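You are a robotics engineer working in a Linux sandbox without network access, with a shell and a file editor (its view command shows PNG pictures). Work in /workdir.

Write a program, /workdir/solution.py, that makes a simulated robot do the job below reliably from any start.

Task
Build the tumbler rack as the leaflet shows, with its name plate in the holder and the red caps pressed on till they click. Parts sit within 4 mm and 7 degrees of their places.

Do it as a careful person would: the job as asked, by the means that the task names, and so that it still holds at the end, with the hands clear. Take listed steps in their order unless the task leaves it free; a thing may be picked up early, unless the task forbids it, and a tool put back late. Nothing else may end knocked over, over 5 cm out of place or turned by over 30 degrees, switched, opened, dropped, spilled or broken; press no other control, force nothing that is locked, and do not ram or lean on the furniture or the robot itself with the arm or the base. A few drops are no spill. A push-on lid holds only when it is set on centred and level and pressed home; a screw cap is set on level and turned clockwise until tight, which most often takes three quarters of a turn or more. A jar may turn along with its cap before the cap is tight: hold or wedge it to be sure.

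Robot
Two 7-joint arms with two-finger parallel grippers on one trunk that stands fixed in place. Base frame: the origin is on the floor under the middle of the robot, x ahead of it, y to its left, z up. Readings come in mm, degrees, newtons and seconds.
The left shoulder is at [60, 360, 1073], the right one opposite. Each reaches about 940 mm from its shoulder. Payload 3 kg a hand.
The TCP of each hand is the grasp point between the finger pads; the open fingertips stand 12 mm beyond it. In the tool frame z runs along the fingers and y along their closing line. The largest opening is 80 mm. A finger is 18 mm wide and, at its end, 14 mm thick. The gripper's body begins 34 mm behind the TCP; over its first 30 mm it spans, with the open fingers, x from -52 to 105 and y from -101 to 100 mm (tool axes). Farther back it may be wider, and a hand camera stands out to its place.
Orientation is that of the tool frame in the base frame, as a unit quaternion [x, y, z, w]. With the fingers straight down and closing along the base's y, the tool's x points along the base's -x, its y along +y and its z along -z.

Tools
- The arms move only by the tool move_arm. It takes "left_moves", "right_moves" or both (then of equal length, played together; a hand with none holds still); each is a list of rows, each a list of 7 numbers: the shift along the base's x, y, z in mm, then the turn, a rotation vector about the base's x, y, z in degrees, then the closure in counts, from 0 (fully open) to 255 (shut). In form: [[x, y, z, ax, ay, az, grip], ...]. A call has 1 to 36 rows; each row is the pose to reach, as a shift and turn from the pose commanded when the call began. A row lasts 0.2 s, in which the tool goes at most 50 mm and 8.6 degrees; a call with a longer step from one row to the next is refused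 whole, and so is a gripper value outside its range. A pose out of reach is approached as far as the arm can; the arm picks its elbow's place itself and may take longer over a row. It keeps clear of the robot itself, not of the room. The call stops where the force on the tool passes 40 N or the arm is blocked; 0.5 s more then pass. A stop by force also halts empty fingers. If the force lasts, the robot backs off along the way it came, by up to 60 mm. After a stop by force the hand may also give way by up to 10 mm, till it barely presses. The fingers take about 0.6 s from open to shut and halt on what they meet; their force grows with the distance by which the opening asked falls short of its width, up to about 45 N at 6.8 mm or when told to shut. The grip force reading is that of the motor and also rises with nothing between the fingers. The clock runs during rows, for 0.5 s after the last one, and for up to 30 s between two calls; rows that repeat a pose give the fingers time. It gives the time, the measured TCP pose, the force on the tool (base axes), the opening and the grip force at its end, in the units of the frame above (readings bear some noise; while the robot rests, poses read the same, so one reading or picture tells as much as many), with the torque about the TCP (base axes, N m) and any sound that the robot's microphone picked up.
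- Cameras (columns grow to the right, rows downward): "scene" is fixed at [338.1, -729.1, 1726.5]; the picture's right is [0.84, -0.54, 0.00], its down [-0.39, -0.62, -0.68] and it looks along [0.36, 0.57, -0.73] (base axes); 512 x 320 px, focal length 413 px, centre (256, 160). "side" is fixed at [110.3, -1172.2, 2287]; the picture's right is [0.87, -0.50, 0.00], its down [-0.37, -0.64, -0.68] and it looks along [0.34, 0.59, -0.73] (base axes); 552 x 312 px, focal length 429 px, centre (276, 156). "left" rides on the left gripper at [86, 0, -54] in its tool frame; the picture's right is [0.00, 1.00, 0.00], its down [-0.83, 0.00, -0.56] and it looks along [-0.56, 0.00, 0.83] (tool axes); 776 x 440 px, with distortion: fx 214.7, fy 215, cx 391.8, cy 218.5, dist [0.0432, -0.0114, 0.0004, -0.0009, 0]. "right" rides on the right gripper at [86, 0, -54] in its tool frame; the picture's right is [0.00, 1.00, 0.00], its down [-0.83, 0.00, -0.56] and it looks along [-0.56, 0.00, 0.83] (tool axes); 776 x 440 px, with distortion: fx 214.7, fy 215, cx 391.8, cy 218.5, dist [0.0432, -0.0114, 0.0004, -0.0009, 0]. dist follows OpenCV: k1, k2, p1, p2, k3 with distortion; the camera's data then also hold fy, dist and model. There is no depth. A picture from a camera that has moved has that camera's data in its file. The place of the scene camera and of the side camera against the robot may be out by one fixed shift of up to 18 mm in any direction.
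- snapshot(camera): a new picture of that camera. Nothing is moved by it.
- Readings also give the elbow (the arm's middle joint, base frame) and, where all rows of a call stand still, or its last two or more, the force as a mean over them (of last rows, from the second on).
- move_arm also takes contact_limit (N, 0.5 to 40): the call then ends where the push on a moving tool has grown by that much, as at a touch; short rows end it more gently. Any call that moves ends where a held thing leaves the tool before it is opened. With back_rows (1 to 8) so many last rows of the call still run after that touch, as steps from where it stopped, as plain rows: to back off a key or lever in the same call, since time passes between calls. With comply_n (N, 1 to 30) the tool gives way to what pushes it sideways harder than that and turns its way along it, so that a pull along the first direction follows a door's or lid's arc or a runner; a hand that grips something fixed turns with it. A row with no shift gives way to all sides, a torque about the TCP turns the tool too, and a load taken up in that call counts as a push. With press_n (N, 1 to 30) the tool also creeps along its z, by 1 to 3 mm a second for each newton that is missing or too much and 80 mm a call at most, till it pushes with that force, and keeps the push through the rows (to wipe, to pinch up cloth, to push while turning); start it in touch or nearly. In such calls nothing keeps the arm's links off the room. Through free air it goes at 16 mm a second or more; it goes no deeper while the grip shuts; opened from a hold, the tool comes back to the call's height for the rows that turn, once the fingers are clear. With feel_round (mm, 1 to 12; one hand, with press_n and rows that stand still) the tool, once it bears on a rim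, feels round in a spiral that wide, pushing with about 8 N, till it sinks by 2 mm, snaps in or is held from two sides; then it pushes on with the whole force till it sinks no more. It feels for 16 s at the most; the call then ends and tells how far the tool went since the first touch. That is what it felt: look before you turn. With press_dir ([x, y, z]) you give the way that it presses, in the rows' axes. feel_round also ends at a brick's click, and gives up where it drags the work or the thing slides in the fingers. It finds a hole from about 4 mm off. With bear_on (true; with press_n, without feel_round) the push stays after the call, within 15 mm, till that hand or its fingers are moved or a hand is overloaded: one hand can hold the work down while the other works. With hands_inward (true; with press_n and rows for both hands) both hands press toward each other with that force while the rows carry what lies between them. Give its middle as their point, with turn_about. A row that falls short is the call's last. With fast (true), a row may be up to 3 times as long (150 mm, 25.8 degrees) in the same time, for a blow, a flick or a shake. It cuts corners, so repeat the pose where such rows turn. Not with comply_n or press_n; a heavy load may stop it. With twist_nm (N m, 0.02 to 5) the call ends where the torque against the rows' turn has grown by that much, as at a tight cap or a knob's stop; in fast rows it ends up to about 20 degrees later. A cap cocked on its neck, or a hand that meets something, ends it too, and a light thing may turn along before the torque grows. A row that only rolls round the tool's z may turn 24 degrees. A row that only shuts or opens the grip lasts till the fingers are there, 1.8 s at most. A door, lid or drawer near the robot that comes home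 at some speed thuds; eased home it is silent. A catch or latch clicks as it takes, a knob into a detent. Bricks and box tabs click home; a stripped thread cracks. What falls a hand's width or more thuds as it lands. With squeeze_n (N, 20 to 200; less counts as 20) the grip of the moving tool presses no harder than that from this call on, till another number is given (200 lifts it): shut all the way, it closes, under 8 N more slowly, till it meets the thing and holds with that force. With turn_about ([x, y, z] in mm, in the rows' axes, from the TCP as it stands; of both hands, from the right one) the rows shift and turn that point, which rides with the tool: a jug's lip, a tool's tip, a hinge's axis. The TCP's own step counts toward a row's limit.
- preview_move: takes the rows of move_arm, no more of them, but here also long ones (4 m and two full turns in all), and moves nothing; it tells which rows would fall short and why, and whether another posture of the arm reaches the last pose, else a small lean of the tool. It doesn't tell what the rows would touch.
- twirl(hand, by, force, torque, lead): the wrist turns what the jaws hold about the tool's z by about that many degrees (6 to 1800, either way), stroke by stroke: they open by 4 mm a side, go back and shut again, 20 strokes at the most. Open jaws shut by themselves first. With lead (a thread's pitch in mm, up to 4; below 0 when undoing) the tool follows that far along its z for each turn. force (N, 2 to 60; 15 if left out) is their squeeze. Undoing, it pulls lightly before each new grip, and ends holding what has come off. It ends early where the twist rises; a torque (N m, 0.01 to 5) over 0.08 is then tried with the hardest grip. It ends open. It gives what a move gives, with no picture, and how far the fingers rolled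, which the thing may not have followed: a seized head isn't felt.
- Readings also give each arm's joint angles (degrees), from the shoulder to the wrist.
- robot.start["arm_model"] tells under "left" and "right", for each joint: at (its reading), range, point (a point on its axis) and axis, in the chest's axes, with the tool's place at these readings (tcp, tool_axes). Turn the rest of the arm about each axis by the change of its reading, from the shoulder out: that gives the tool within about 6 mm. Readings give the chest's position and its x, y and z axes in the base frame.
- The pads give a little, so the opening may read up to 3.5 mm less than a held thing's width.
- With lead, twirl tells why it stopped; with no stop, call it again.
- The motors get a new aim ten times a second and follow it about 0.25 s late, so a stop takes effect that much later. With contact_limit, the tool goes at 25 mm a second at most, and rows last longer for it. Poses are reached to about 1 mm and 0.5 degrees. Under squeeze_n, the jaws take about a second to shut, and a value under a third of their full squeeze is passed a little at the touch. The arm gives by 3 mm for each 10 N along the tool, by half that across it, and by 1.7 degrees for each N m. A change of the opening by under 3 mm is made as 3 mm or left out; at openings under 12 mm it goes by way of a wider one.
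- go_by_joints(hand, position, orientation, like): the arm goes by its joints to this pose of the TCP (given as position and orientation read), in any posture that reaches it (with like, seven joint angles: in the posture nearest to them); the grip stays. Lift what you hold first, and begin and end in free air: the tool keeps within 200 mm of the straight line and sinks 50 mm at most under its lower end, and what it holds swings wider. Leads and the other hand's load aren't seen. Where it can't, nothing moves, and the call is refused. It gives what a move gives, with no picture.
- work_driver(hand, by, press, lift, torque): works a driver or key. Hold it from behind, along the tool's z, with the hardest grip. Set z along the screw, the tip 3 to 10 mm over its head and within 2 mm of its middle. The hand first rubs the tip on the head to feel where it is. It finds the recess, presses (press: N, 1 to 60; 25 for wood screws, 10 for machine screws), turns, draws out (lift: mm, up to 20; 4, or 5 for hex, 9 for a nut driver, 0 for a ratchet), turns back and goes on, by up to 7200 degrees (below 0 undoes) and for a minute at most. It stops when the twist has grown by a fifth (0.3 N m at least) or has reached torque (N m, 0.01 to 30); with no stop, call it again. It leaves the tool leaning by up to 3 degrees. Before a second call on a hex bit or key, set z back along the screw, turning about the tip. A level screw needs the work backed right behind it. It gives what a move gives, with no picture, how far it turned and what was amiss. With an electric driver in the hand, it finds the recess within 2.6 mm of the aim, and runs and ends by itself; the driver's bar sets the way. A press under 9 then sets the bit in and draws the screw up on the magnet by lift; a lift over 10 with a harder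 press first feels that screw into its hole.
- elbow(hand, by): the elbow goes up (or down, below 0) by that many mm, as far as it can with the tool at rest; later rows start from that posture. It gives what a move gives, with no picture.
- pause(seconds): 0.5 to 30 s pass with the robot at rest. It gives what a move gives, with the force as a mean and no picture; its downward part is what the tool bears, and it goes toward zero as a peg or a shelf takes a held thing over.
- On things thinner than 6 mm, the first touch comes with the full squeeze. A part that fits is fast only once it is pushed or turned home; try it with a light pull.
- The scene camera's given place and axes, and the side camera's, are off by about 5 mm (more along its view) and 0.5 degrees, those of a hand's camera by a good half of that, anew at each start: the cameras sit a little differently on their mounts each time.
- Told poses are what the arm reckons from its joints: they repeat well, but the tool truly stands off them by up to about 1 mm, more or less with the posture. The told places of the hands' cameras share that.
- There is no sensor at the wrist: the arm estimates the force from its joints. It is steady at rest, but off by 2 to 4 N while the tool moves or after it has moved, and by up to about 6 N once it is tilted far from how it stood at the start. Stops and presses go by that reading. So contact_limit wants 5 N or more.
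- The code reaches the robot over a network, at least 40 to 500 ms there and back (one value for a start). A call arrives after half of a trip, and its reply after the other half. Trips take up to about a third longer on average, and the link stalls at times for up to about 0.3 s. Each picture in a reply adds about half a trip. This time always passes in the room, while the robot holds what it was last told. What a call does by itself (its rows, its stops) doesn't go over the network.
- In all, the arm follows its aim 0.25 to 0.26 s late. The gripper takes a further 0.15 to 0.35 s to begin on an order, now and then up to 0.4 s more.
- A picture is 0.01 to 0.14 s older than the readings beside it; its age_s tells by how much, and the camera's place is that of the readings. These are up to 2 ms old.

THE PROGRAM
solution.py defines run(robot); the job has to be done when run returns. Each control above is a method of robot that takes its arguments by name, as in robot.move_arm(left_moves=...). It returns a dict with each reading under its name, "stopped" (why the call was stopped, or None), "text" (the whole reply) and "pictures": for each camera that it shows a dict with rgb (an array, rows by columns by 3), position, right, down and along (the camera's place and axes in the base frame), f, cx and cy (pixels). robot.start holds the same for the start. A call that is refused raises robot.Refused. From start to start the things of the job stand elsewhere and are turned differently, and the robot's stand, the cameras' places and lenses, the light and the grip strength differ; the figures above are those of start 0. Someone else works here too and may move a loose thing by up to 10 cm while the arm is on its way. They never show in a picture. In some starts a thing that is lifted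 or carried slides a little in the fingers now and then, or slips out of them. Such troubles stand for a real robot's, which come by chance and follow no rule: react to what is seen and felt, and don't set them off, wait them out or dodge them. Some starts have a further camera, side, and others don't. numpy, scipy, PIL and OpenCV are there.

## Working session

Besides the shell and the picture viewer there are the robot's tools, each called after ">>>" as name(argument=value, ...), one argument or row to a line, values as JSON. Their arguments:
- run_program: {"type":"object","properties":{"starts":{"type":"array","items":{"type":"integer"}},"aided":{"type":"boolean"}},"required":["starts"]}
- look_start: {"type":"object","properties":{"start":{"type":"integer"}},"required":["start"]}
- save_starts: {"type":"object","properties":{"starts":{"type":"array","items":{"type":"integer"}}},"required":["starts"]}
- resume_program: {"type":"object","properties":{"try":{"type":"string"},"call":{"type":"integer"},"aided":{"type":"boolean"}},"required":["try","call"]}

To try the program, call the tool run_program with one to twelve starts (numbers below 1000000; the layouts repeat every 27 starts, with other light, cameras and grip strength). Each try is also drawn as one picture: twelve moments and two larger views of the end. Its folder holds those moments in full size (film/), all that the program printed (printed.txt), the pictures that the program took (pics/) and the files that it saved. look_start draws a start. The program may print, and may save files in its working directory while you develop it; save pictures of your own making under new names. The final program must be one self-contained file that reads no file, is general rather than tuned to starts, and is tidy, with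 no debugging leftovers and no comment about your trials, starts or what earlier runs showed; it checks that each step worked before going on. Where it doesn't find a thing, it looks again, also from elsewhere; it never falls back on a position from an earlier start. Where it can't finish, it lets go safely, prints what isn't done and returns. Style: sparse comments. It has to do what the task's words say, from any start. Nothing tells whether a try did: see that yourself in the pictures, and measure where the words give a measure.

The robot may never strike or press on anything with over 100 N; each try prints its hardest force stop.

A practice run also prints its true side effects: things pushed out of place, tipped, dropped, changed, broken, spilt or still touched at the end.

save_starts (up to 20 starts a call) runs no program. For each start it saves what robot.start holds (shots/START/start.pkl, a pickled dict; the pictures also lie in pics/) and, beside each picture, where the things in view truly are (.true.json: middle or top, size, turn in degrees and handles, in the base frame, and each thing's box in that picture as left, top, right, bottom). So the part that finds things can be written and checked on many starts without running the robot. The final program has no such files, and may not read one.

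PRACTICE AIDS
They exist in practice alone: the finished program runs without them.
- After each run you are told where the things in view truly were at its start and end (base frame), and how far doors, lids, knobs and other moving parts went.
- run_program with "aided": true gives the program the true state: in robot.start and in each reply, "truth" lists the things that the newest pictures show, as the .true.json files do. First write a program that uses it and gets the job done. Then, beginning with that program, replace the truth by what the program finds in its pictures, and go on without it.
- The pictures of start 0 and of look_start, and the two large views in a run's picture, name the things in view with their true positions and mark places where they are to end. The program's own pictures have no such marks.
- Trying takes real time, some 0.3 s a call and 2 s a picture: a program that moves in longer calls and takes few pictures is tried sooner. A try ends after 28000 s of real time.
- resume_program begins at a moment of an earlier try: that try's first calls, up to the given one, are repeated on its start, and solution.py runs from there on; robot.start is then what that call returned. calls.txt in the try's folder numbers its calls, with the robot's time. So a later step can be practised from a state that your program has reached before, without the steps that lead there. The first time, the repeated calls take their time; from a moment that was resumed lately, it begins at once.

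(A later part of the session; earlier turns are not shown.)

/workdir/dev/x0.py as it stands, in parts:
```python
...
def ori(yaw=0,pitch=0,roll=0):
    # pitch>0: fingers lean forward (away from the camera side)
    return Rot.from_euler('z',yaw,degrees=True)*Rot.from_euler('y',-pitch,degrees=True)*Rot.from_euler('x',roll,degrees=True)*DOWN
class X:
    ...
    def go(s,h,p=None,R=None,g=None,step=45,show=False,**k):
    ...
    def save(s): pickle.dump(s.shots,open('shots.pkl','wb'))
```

View /workdir/v/a.png

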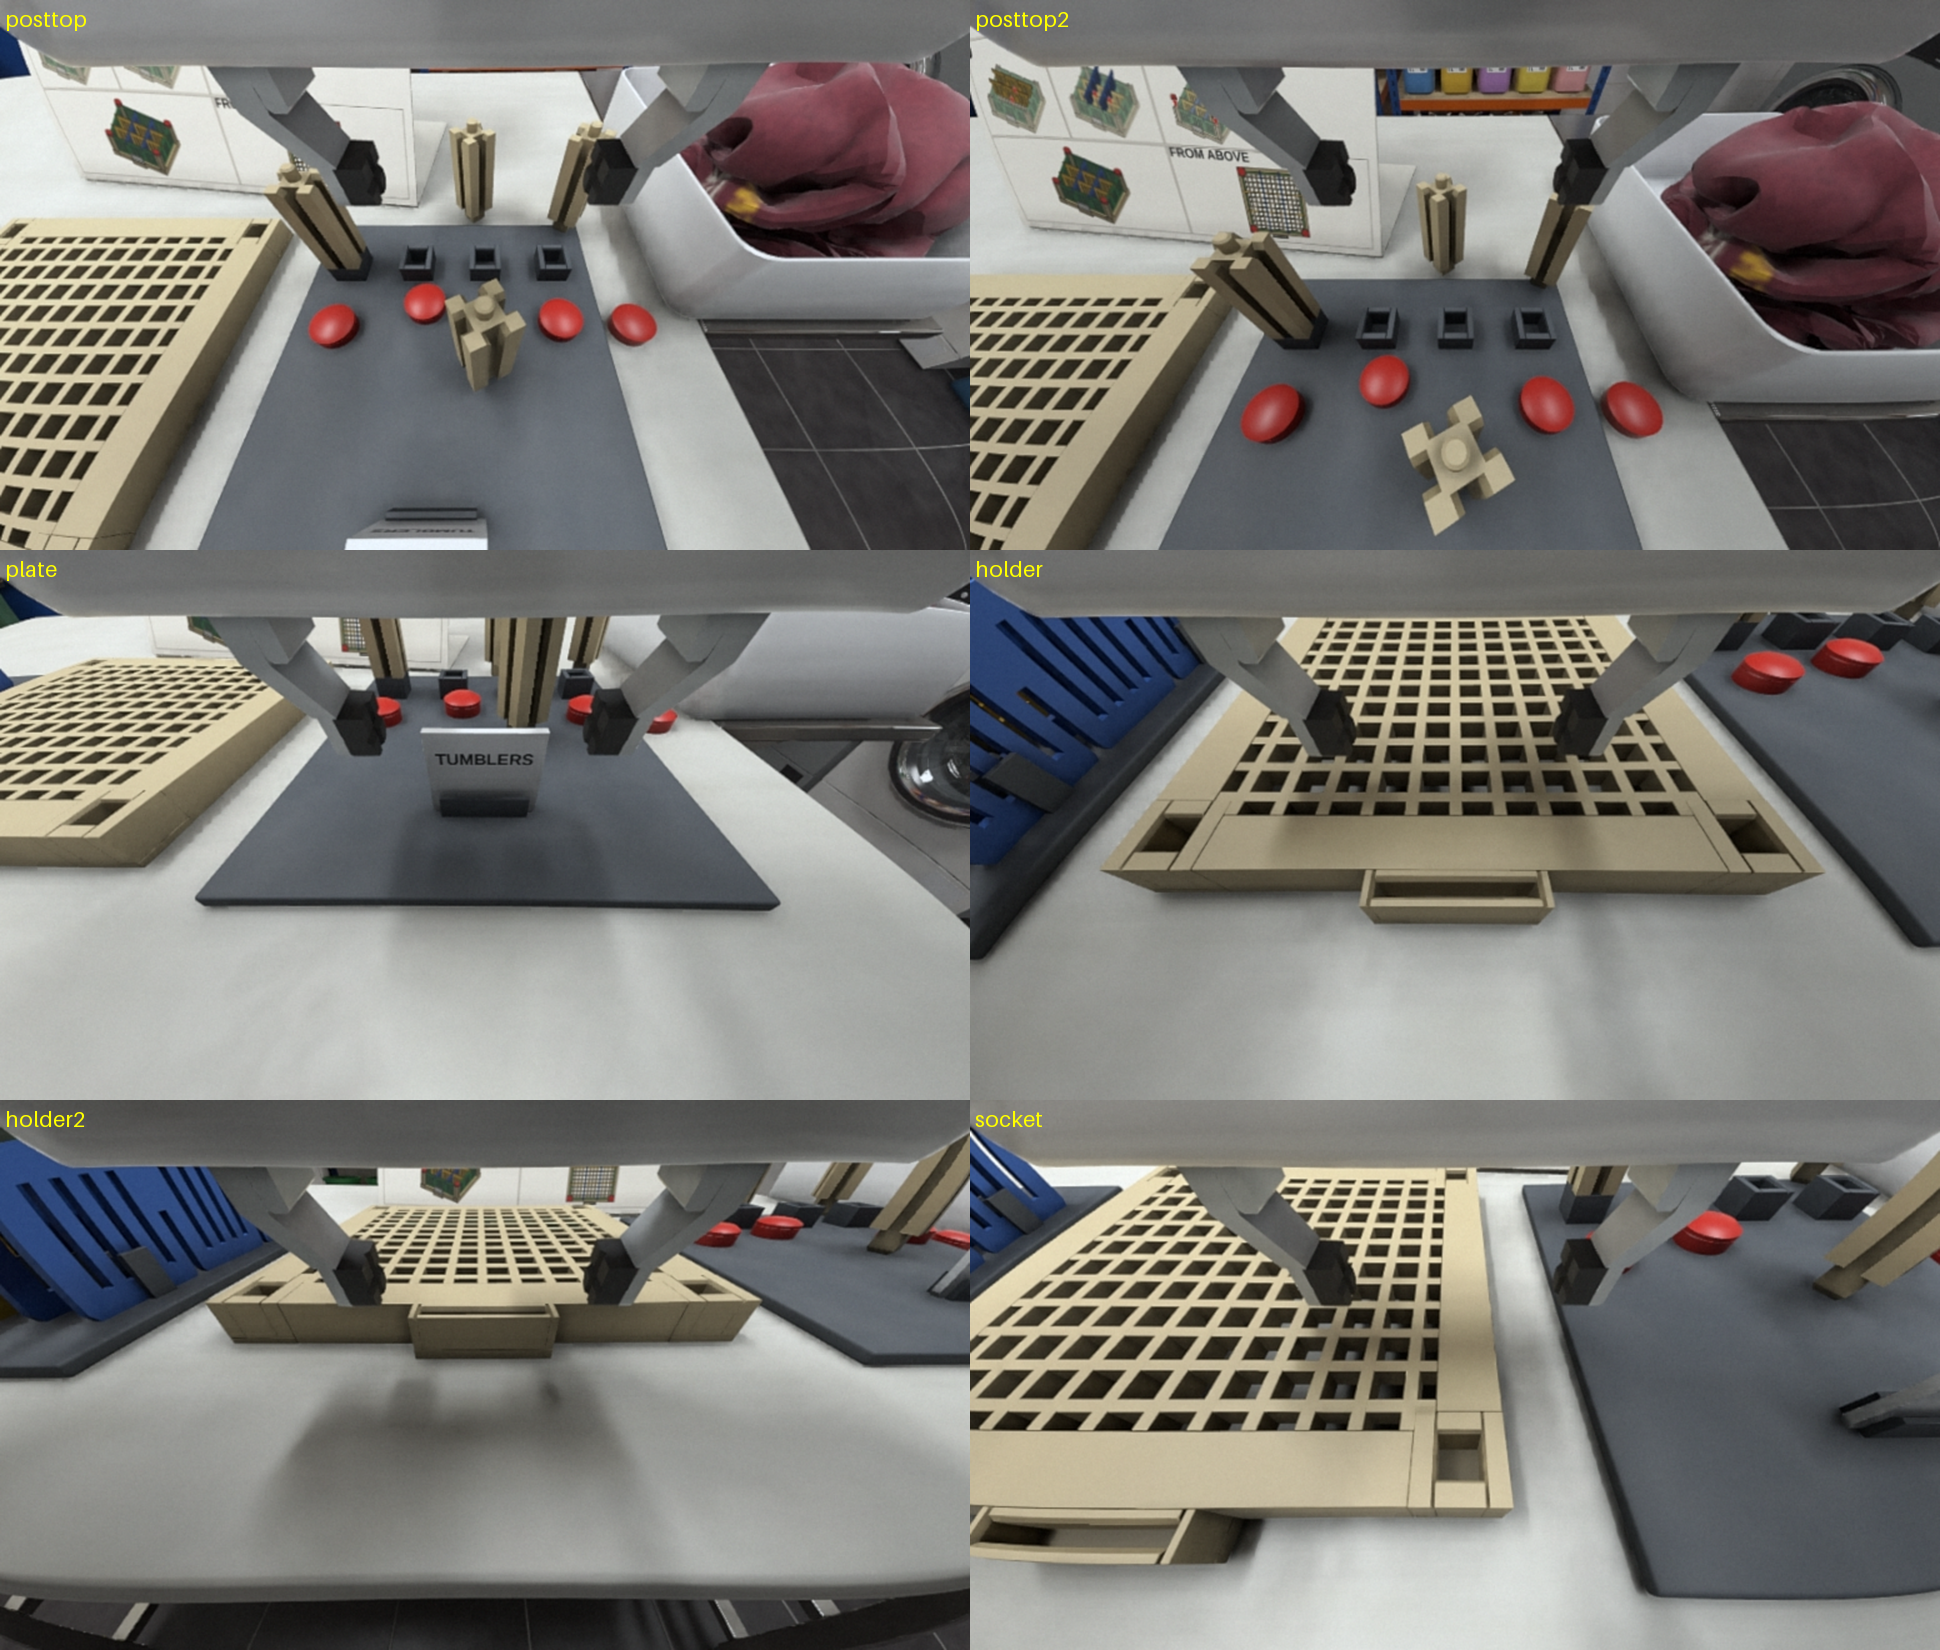

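View /workdir/v/b.png

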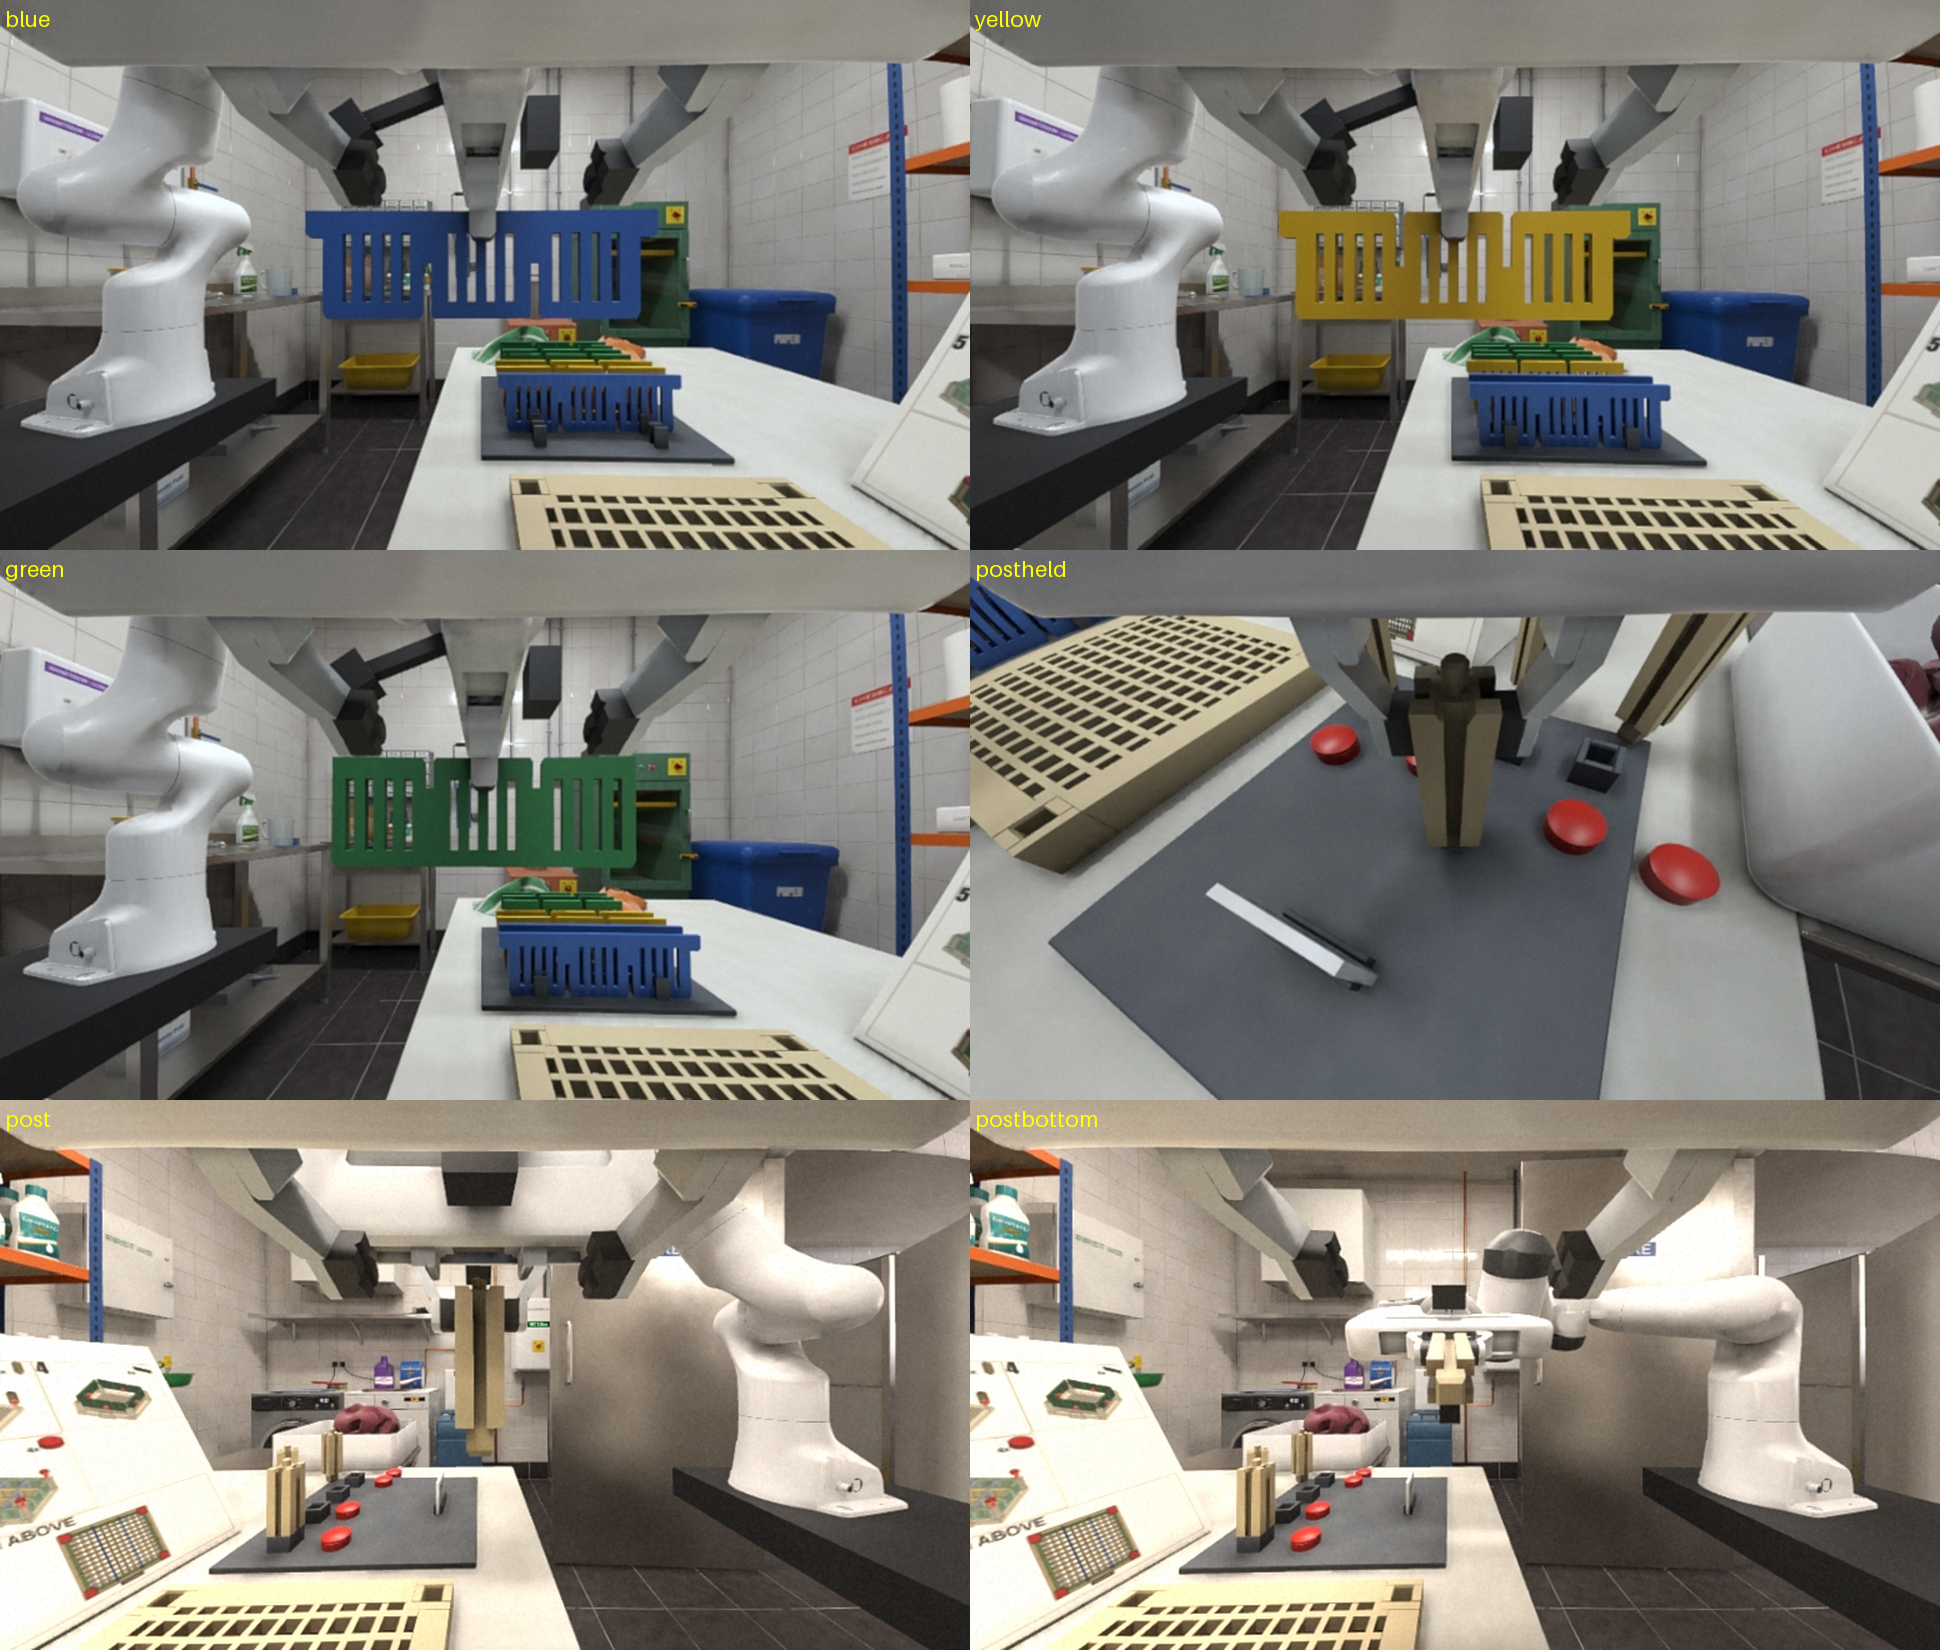

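View /workdir/v/c.png

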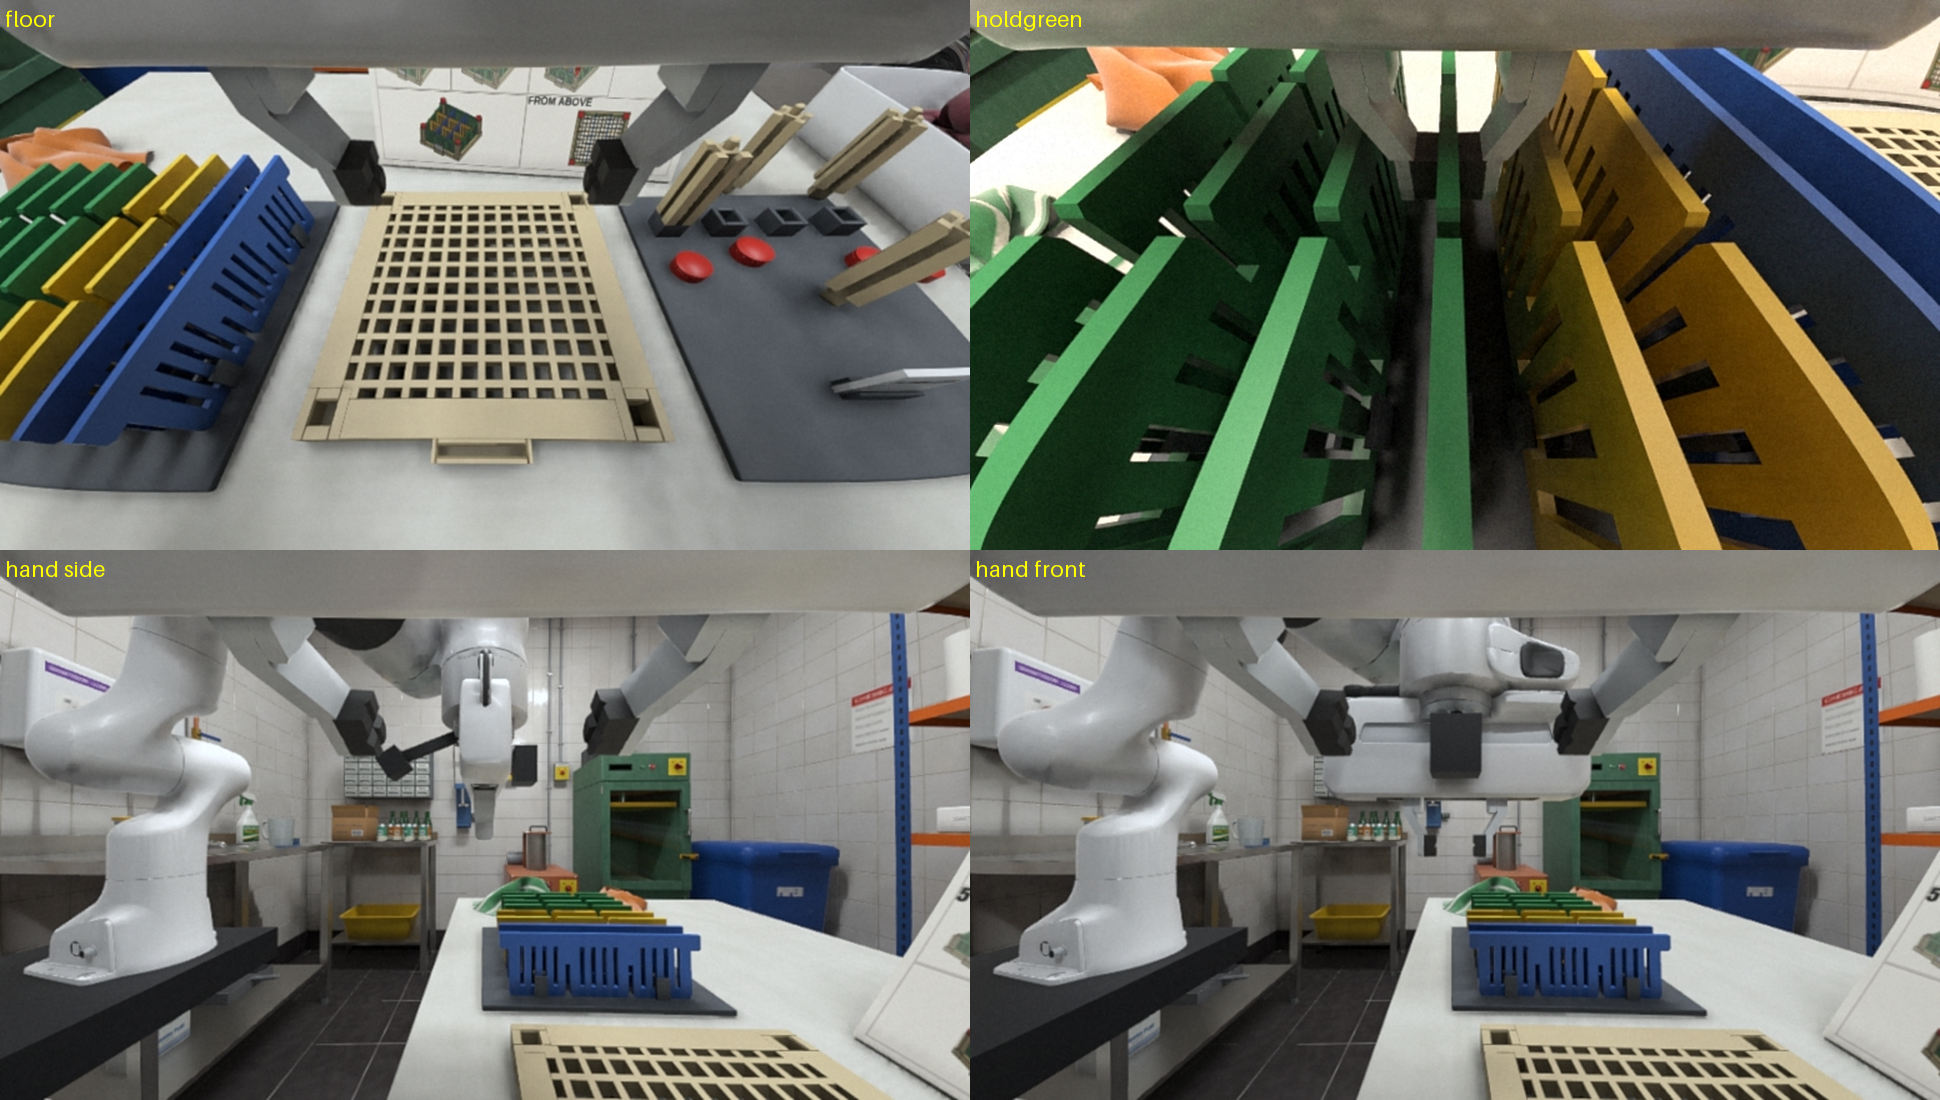

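```bash
cd /workdir; cat > dev/cam.py <<'E'
import numpy as np, cv2, pickle
from PIL import Image, ImageDraw
def proj(p,X):
    X=np.asarray(X,float)-p['position']
    z=X@p['along']; x=X@p['right']/z; y=X@p['down']/z
    if 'dist' in p:
        k1,k2,p1,p2,k3=p['dist']; r2=x*x+y*y; f=1+r2*(k1+r2*(k2+r2*k3))
        x,y=x*f+2*p1*x*y+p2*(r2+2*x*x),y*f+p1*(r2+2*y*y)+2*p2*x*y
    return np.stack([p['f']*x+p['cx'],p.get('fy',p['f'])*y+p['cy']],-1)
def rect(p,o,ex,ey,xr,yr,s,grid=10,off=0.5):
    xs=np.arange(xr[0],xr[1],1/s); ys=np.arange(yr[1],yr[0],-1/s)
    X=np.array(o)+xs[None,:,None]*np.array(ex)+ys[:,None,None]*np.array(ey)
    uv=(proj(p,X)-off).astype(np.float32)
    a=cv2.remap(p['rgb'],uv[...,0],uv[...,1],cv2.INTER_CUBIC)
    if not grid: return a,xs,ys
    im=Image.fromarray(a); d=ImageDraw.Draw(im)
    for x in np.arange(np.ceil(xr[0]/grid)*grid,xr[1],grid):
        d.text(((x-xr[0])*s-8,0),'%g'%x,fill=(255,0,255),font_size=13)
        for y in np.arange(np.ceil(yr[0]/grid)*grid,yr[1],grid):
            u,v=(x-xr[0])*s,(yr[1]-y)*s; d.line([u-3,v,u+3,v],fill=(255,0,255)); d.line([u,v-3,u,v+3],fill=(255,0,255))
    for y in np.arange(np.ceil(yr[0]/grid)*grid,yr[1],grid): d.text((0,(yr[1]-y)*s-6),'%g'%y,fill=(255,0,255),font_size=13)
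    return im
def load(run): return {t:r['pictures'][c] for t,c,r in pickle.load(open(run+'/shots.pkl','rb'))}
def stack(ims,out,horiz=False):
    if horiz:
        M=Image.new('RGB',(sum(i.width for i in ims),max(i.height for i in ims))); x=0
        for i in ims: M.paste(i,(x,0)); x+=i.width
    else:
        M=Image.new('RGB',(max(i.width for i in ims),sum(i.height for i in ims))); y=0
        for i in ims: M.paste(i,(0,y)); y+=i.height
    if out: M.save(out)
    return M
E
cd dev; python3 - <<'E'
from cam import *
S=load('../runs/005_start3')
stack([rect(S[t],[620,80-2.5,1000-70],[1,0,0],[0,0,1],(-135,135),(-8,88),6) for t in ('blue','yellow','green')],'../v/a.png')
a=rect(S['socket'],[775,25,764],[0,-1,0],[1,0,0],(-10,145),(-160,-10),7)
c,s=np.cos(np.radians(27)),np.sin(np.radians(27))
b=rect(S['posttop2'],[770,-314,847],[s,-c,0],[c,s,0],(-20,20),(-20,20),12,5)
c=rect(S['post'],[620,-10+14,1000-87],[-1,0,0],[0,0,1],(-25,25),(-8,125),8,5)
d=rect(S['holder'],[775,25,764],[0,-1,0],[1,0,0],(-40,40),(-160,-120),6,5)
stack([a,stack([b,d],None),c],'../v/b.png',True)
E
```

```text
(no output)
```

View /workdir/v/a.png

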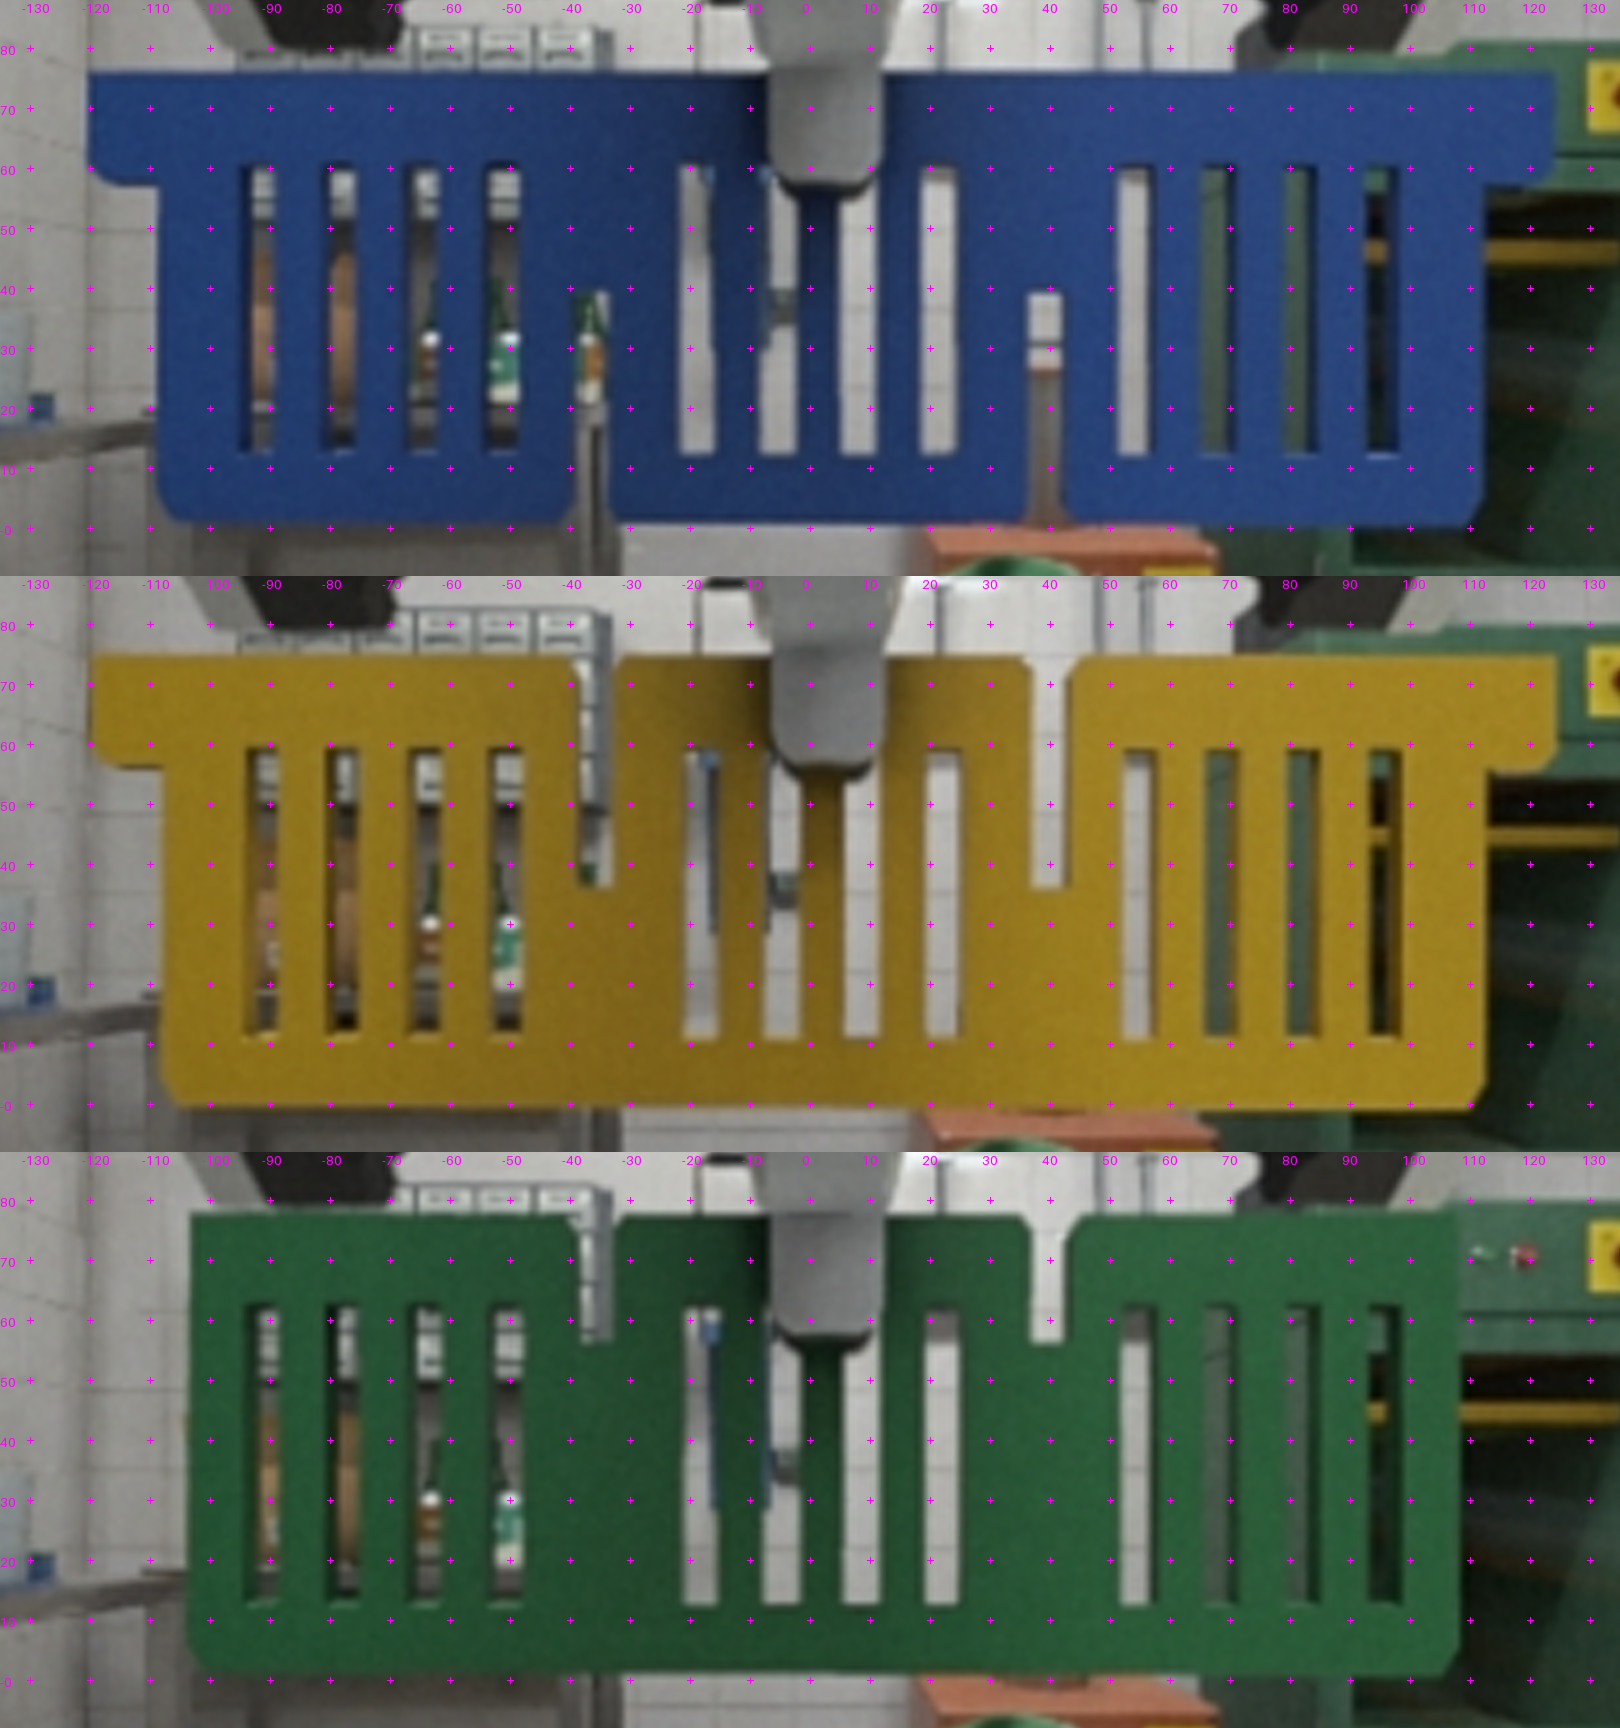

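View /workdir/v/b.png

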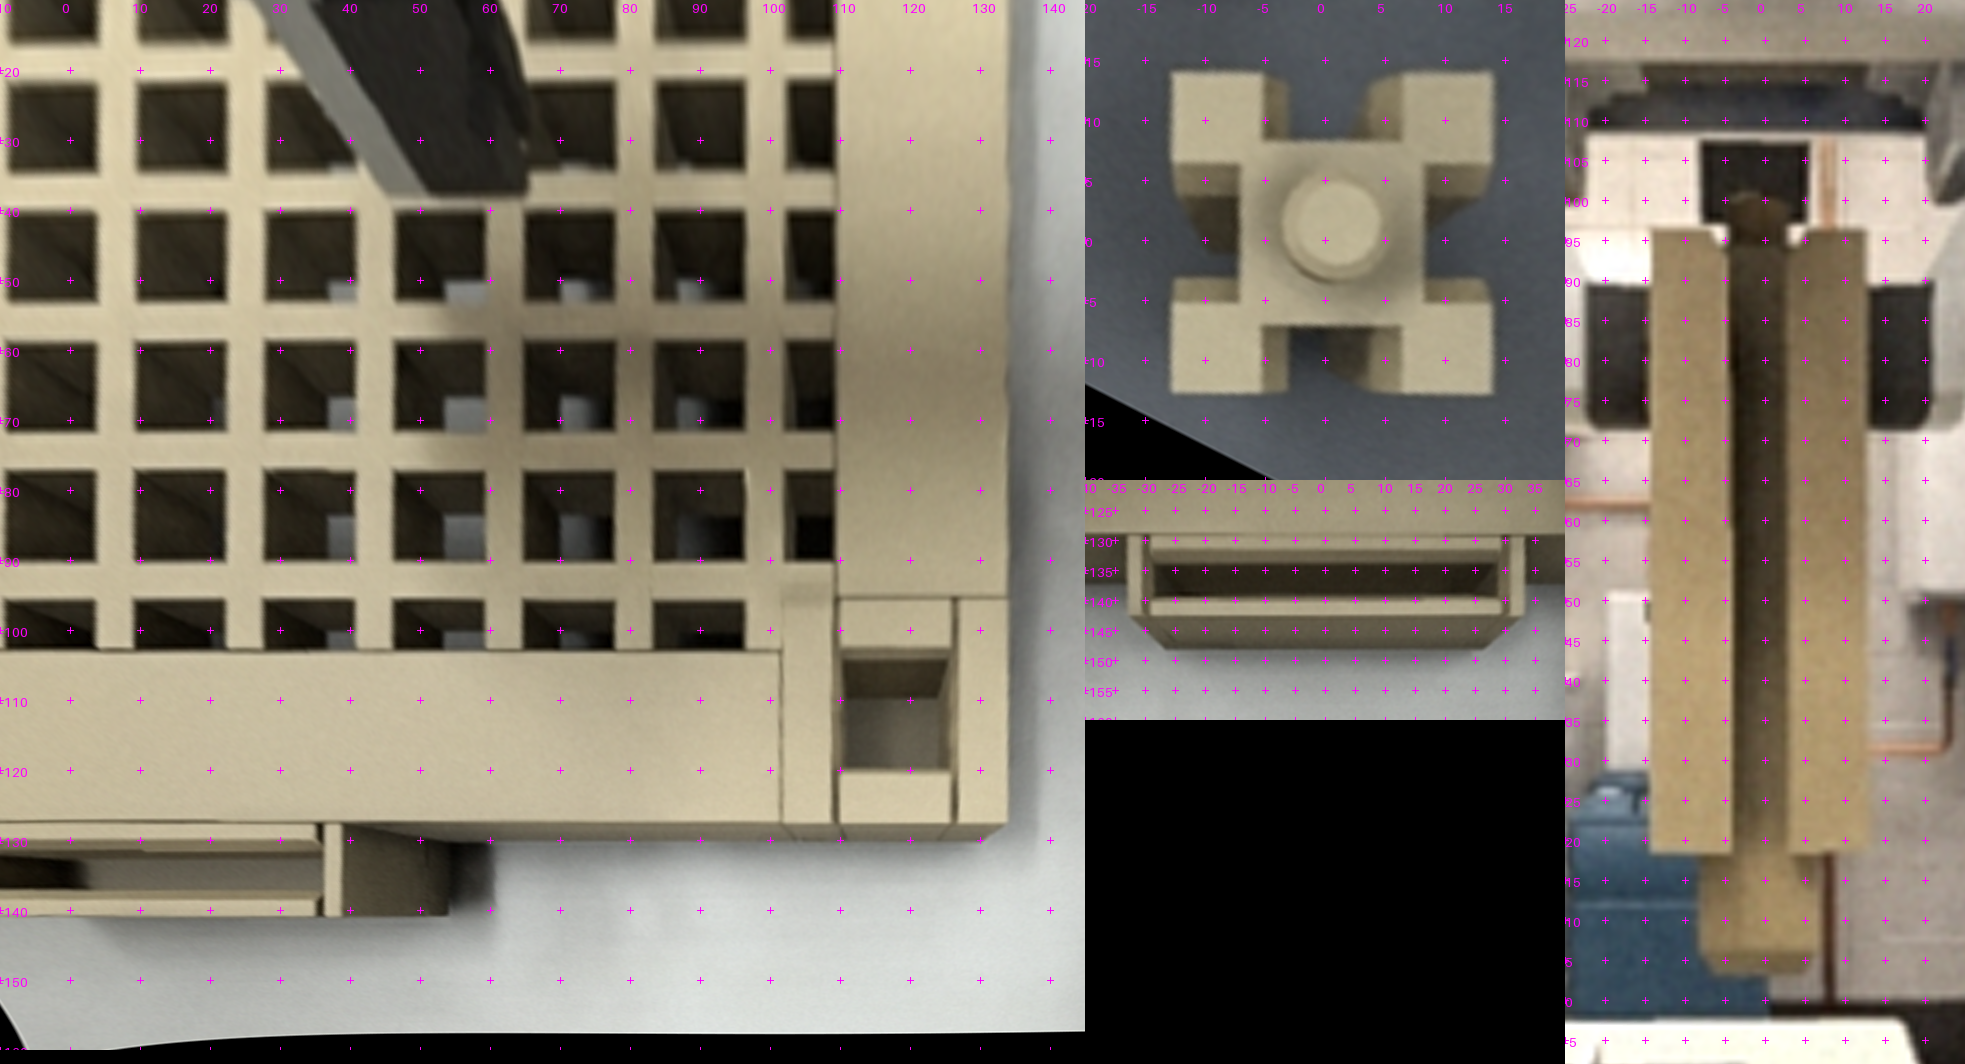

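```bash
cd /workdir; cat dev/x0.py > solution.py; cat >> solution.py <<'E'
def run(robot):
    x=X(robot)
    G=lambda mm:int(round(255*(1-mm/80)))
    def grip(h,g,**k):
        x.g[h]=g; r=robot.move_arm(**{h+'_moves':[[0,0,0,0,0,0,g]]},**k); x.last=r
        print('grip',h,g,r[h+'_finger_gap'],r[h+'_finger_force'],r[h+'_force'],r['stopped'],r['time_s'])
    def snap(h,t):
        r=x.snap(h,t); p=r['pictures'][h]
        if h in x.g: p['tcp']=x.last[h+'_position']; p['quat']=x.last[h+'_orientation']; p['gap']=x.last[h+'_finger_gap']; p['q']=x.last[h+'_joint angles']
    def extra(r): print('   ',{k:v for k,v in r.items() if not k.startswith(('left_','right_','chest','text','pictures'))})
    t0=time.time()
    r=robot.preview_move(right_moves=[[200,0,-100,0,0,0,0],[500,0,-100,0,0,0,0]]); print(r)
    r=robot.preview_move(right_moves=[[200,0,-100,0,0,0,0]]); print(r)
    for h,s in (('right',-1),('left',1)):
        o='left' if s<0 else 'right'
        x.go(o,[520,-s*400,1050],ori())
        for i,(p,R) in enumerate([([690,25,930],ori()),([730,25+s*60,900],ori(-s*50,0)),([700,25-s*20,900],ori(s*35,0)),([640,25+s*70,880],ori(-s*20,20)),([760,25+s*60,880],ori(-s*90,-10))]):
            x.go(h,p,R); snap(h,h+str(i))
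        x.go(h,[590,25,900],ori(-s*90,0))
        x.go(h,[585,25,830],ori(-s*90,0))
        for g in (80,60,40,20,0):
            grip(h,G(g)); snap(h,h+'g%d'%g)
        grip(h,0)
        x.go(h,[590,25,1000],ori(0,0))
    x.go('left',[520,400,1050],ori())
    x.go('right',[700,-330,1000],ori(-20)); snap('right','bin0')
    x.go('right',[800,-480,1000],ori(-30)); snap('right','bin1')
    x.go('right',[700,-560,900],ori(0,20)); snap('right','bin2')
    x.go('right',[700,-330,1000],ori(0))
    x.go('right',[730,0,900],ori(0))
    x.go('right',[730,0,790],ori(0))
    for d in ([.3,0,0,0,0,0],[.3,0,0,0,0,0],[0,.3,0,0,0,0],[0,.3,0,0,0,0],[0,-.6,0,0,0,0],[0,0,0,0,0,.2],[0,0,0,0,0,.2],[0,0,0,0,0,-.4],[0,0,0,0,0,0]):
        r=robot.move_arm(right_moves=[d+[0]]); x.last=r; print(d,r['right_position'],r['right_orientation'],r['right_joint angles'])
    extra(x.go('right',[730,0,765],contact_limit=6)); snap('right','touch')
    r=robot.move_arm(right_moves=[[0,0,0,0,0,0,0]]*4+[[-8.*i,0,0,0,0,0,0] for i in range(1,14)],press_n=10); x.last=r; extra(r); print(r['right_position'],r['right_force']); snap('right','dragged')
    x.go('right',np.array(r['right_position'])+[0,0,100]); snap('right','after')
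    print('real',time.time()-t0)
    x.save()
E
```

```text
(no output)
```

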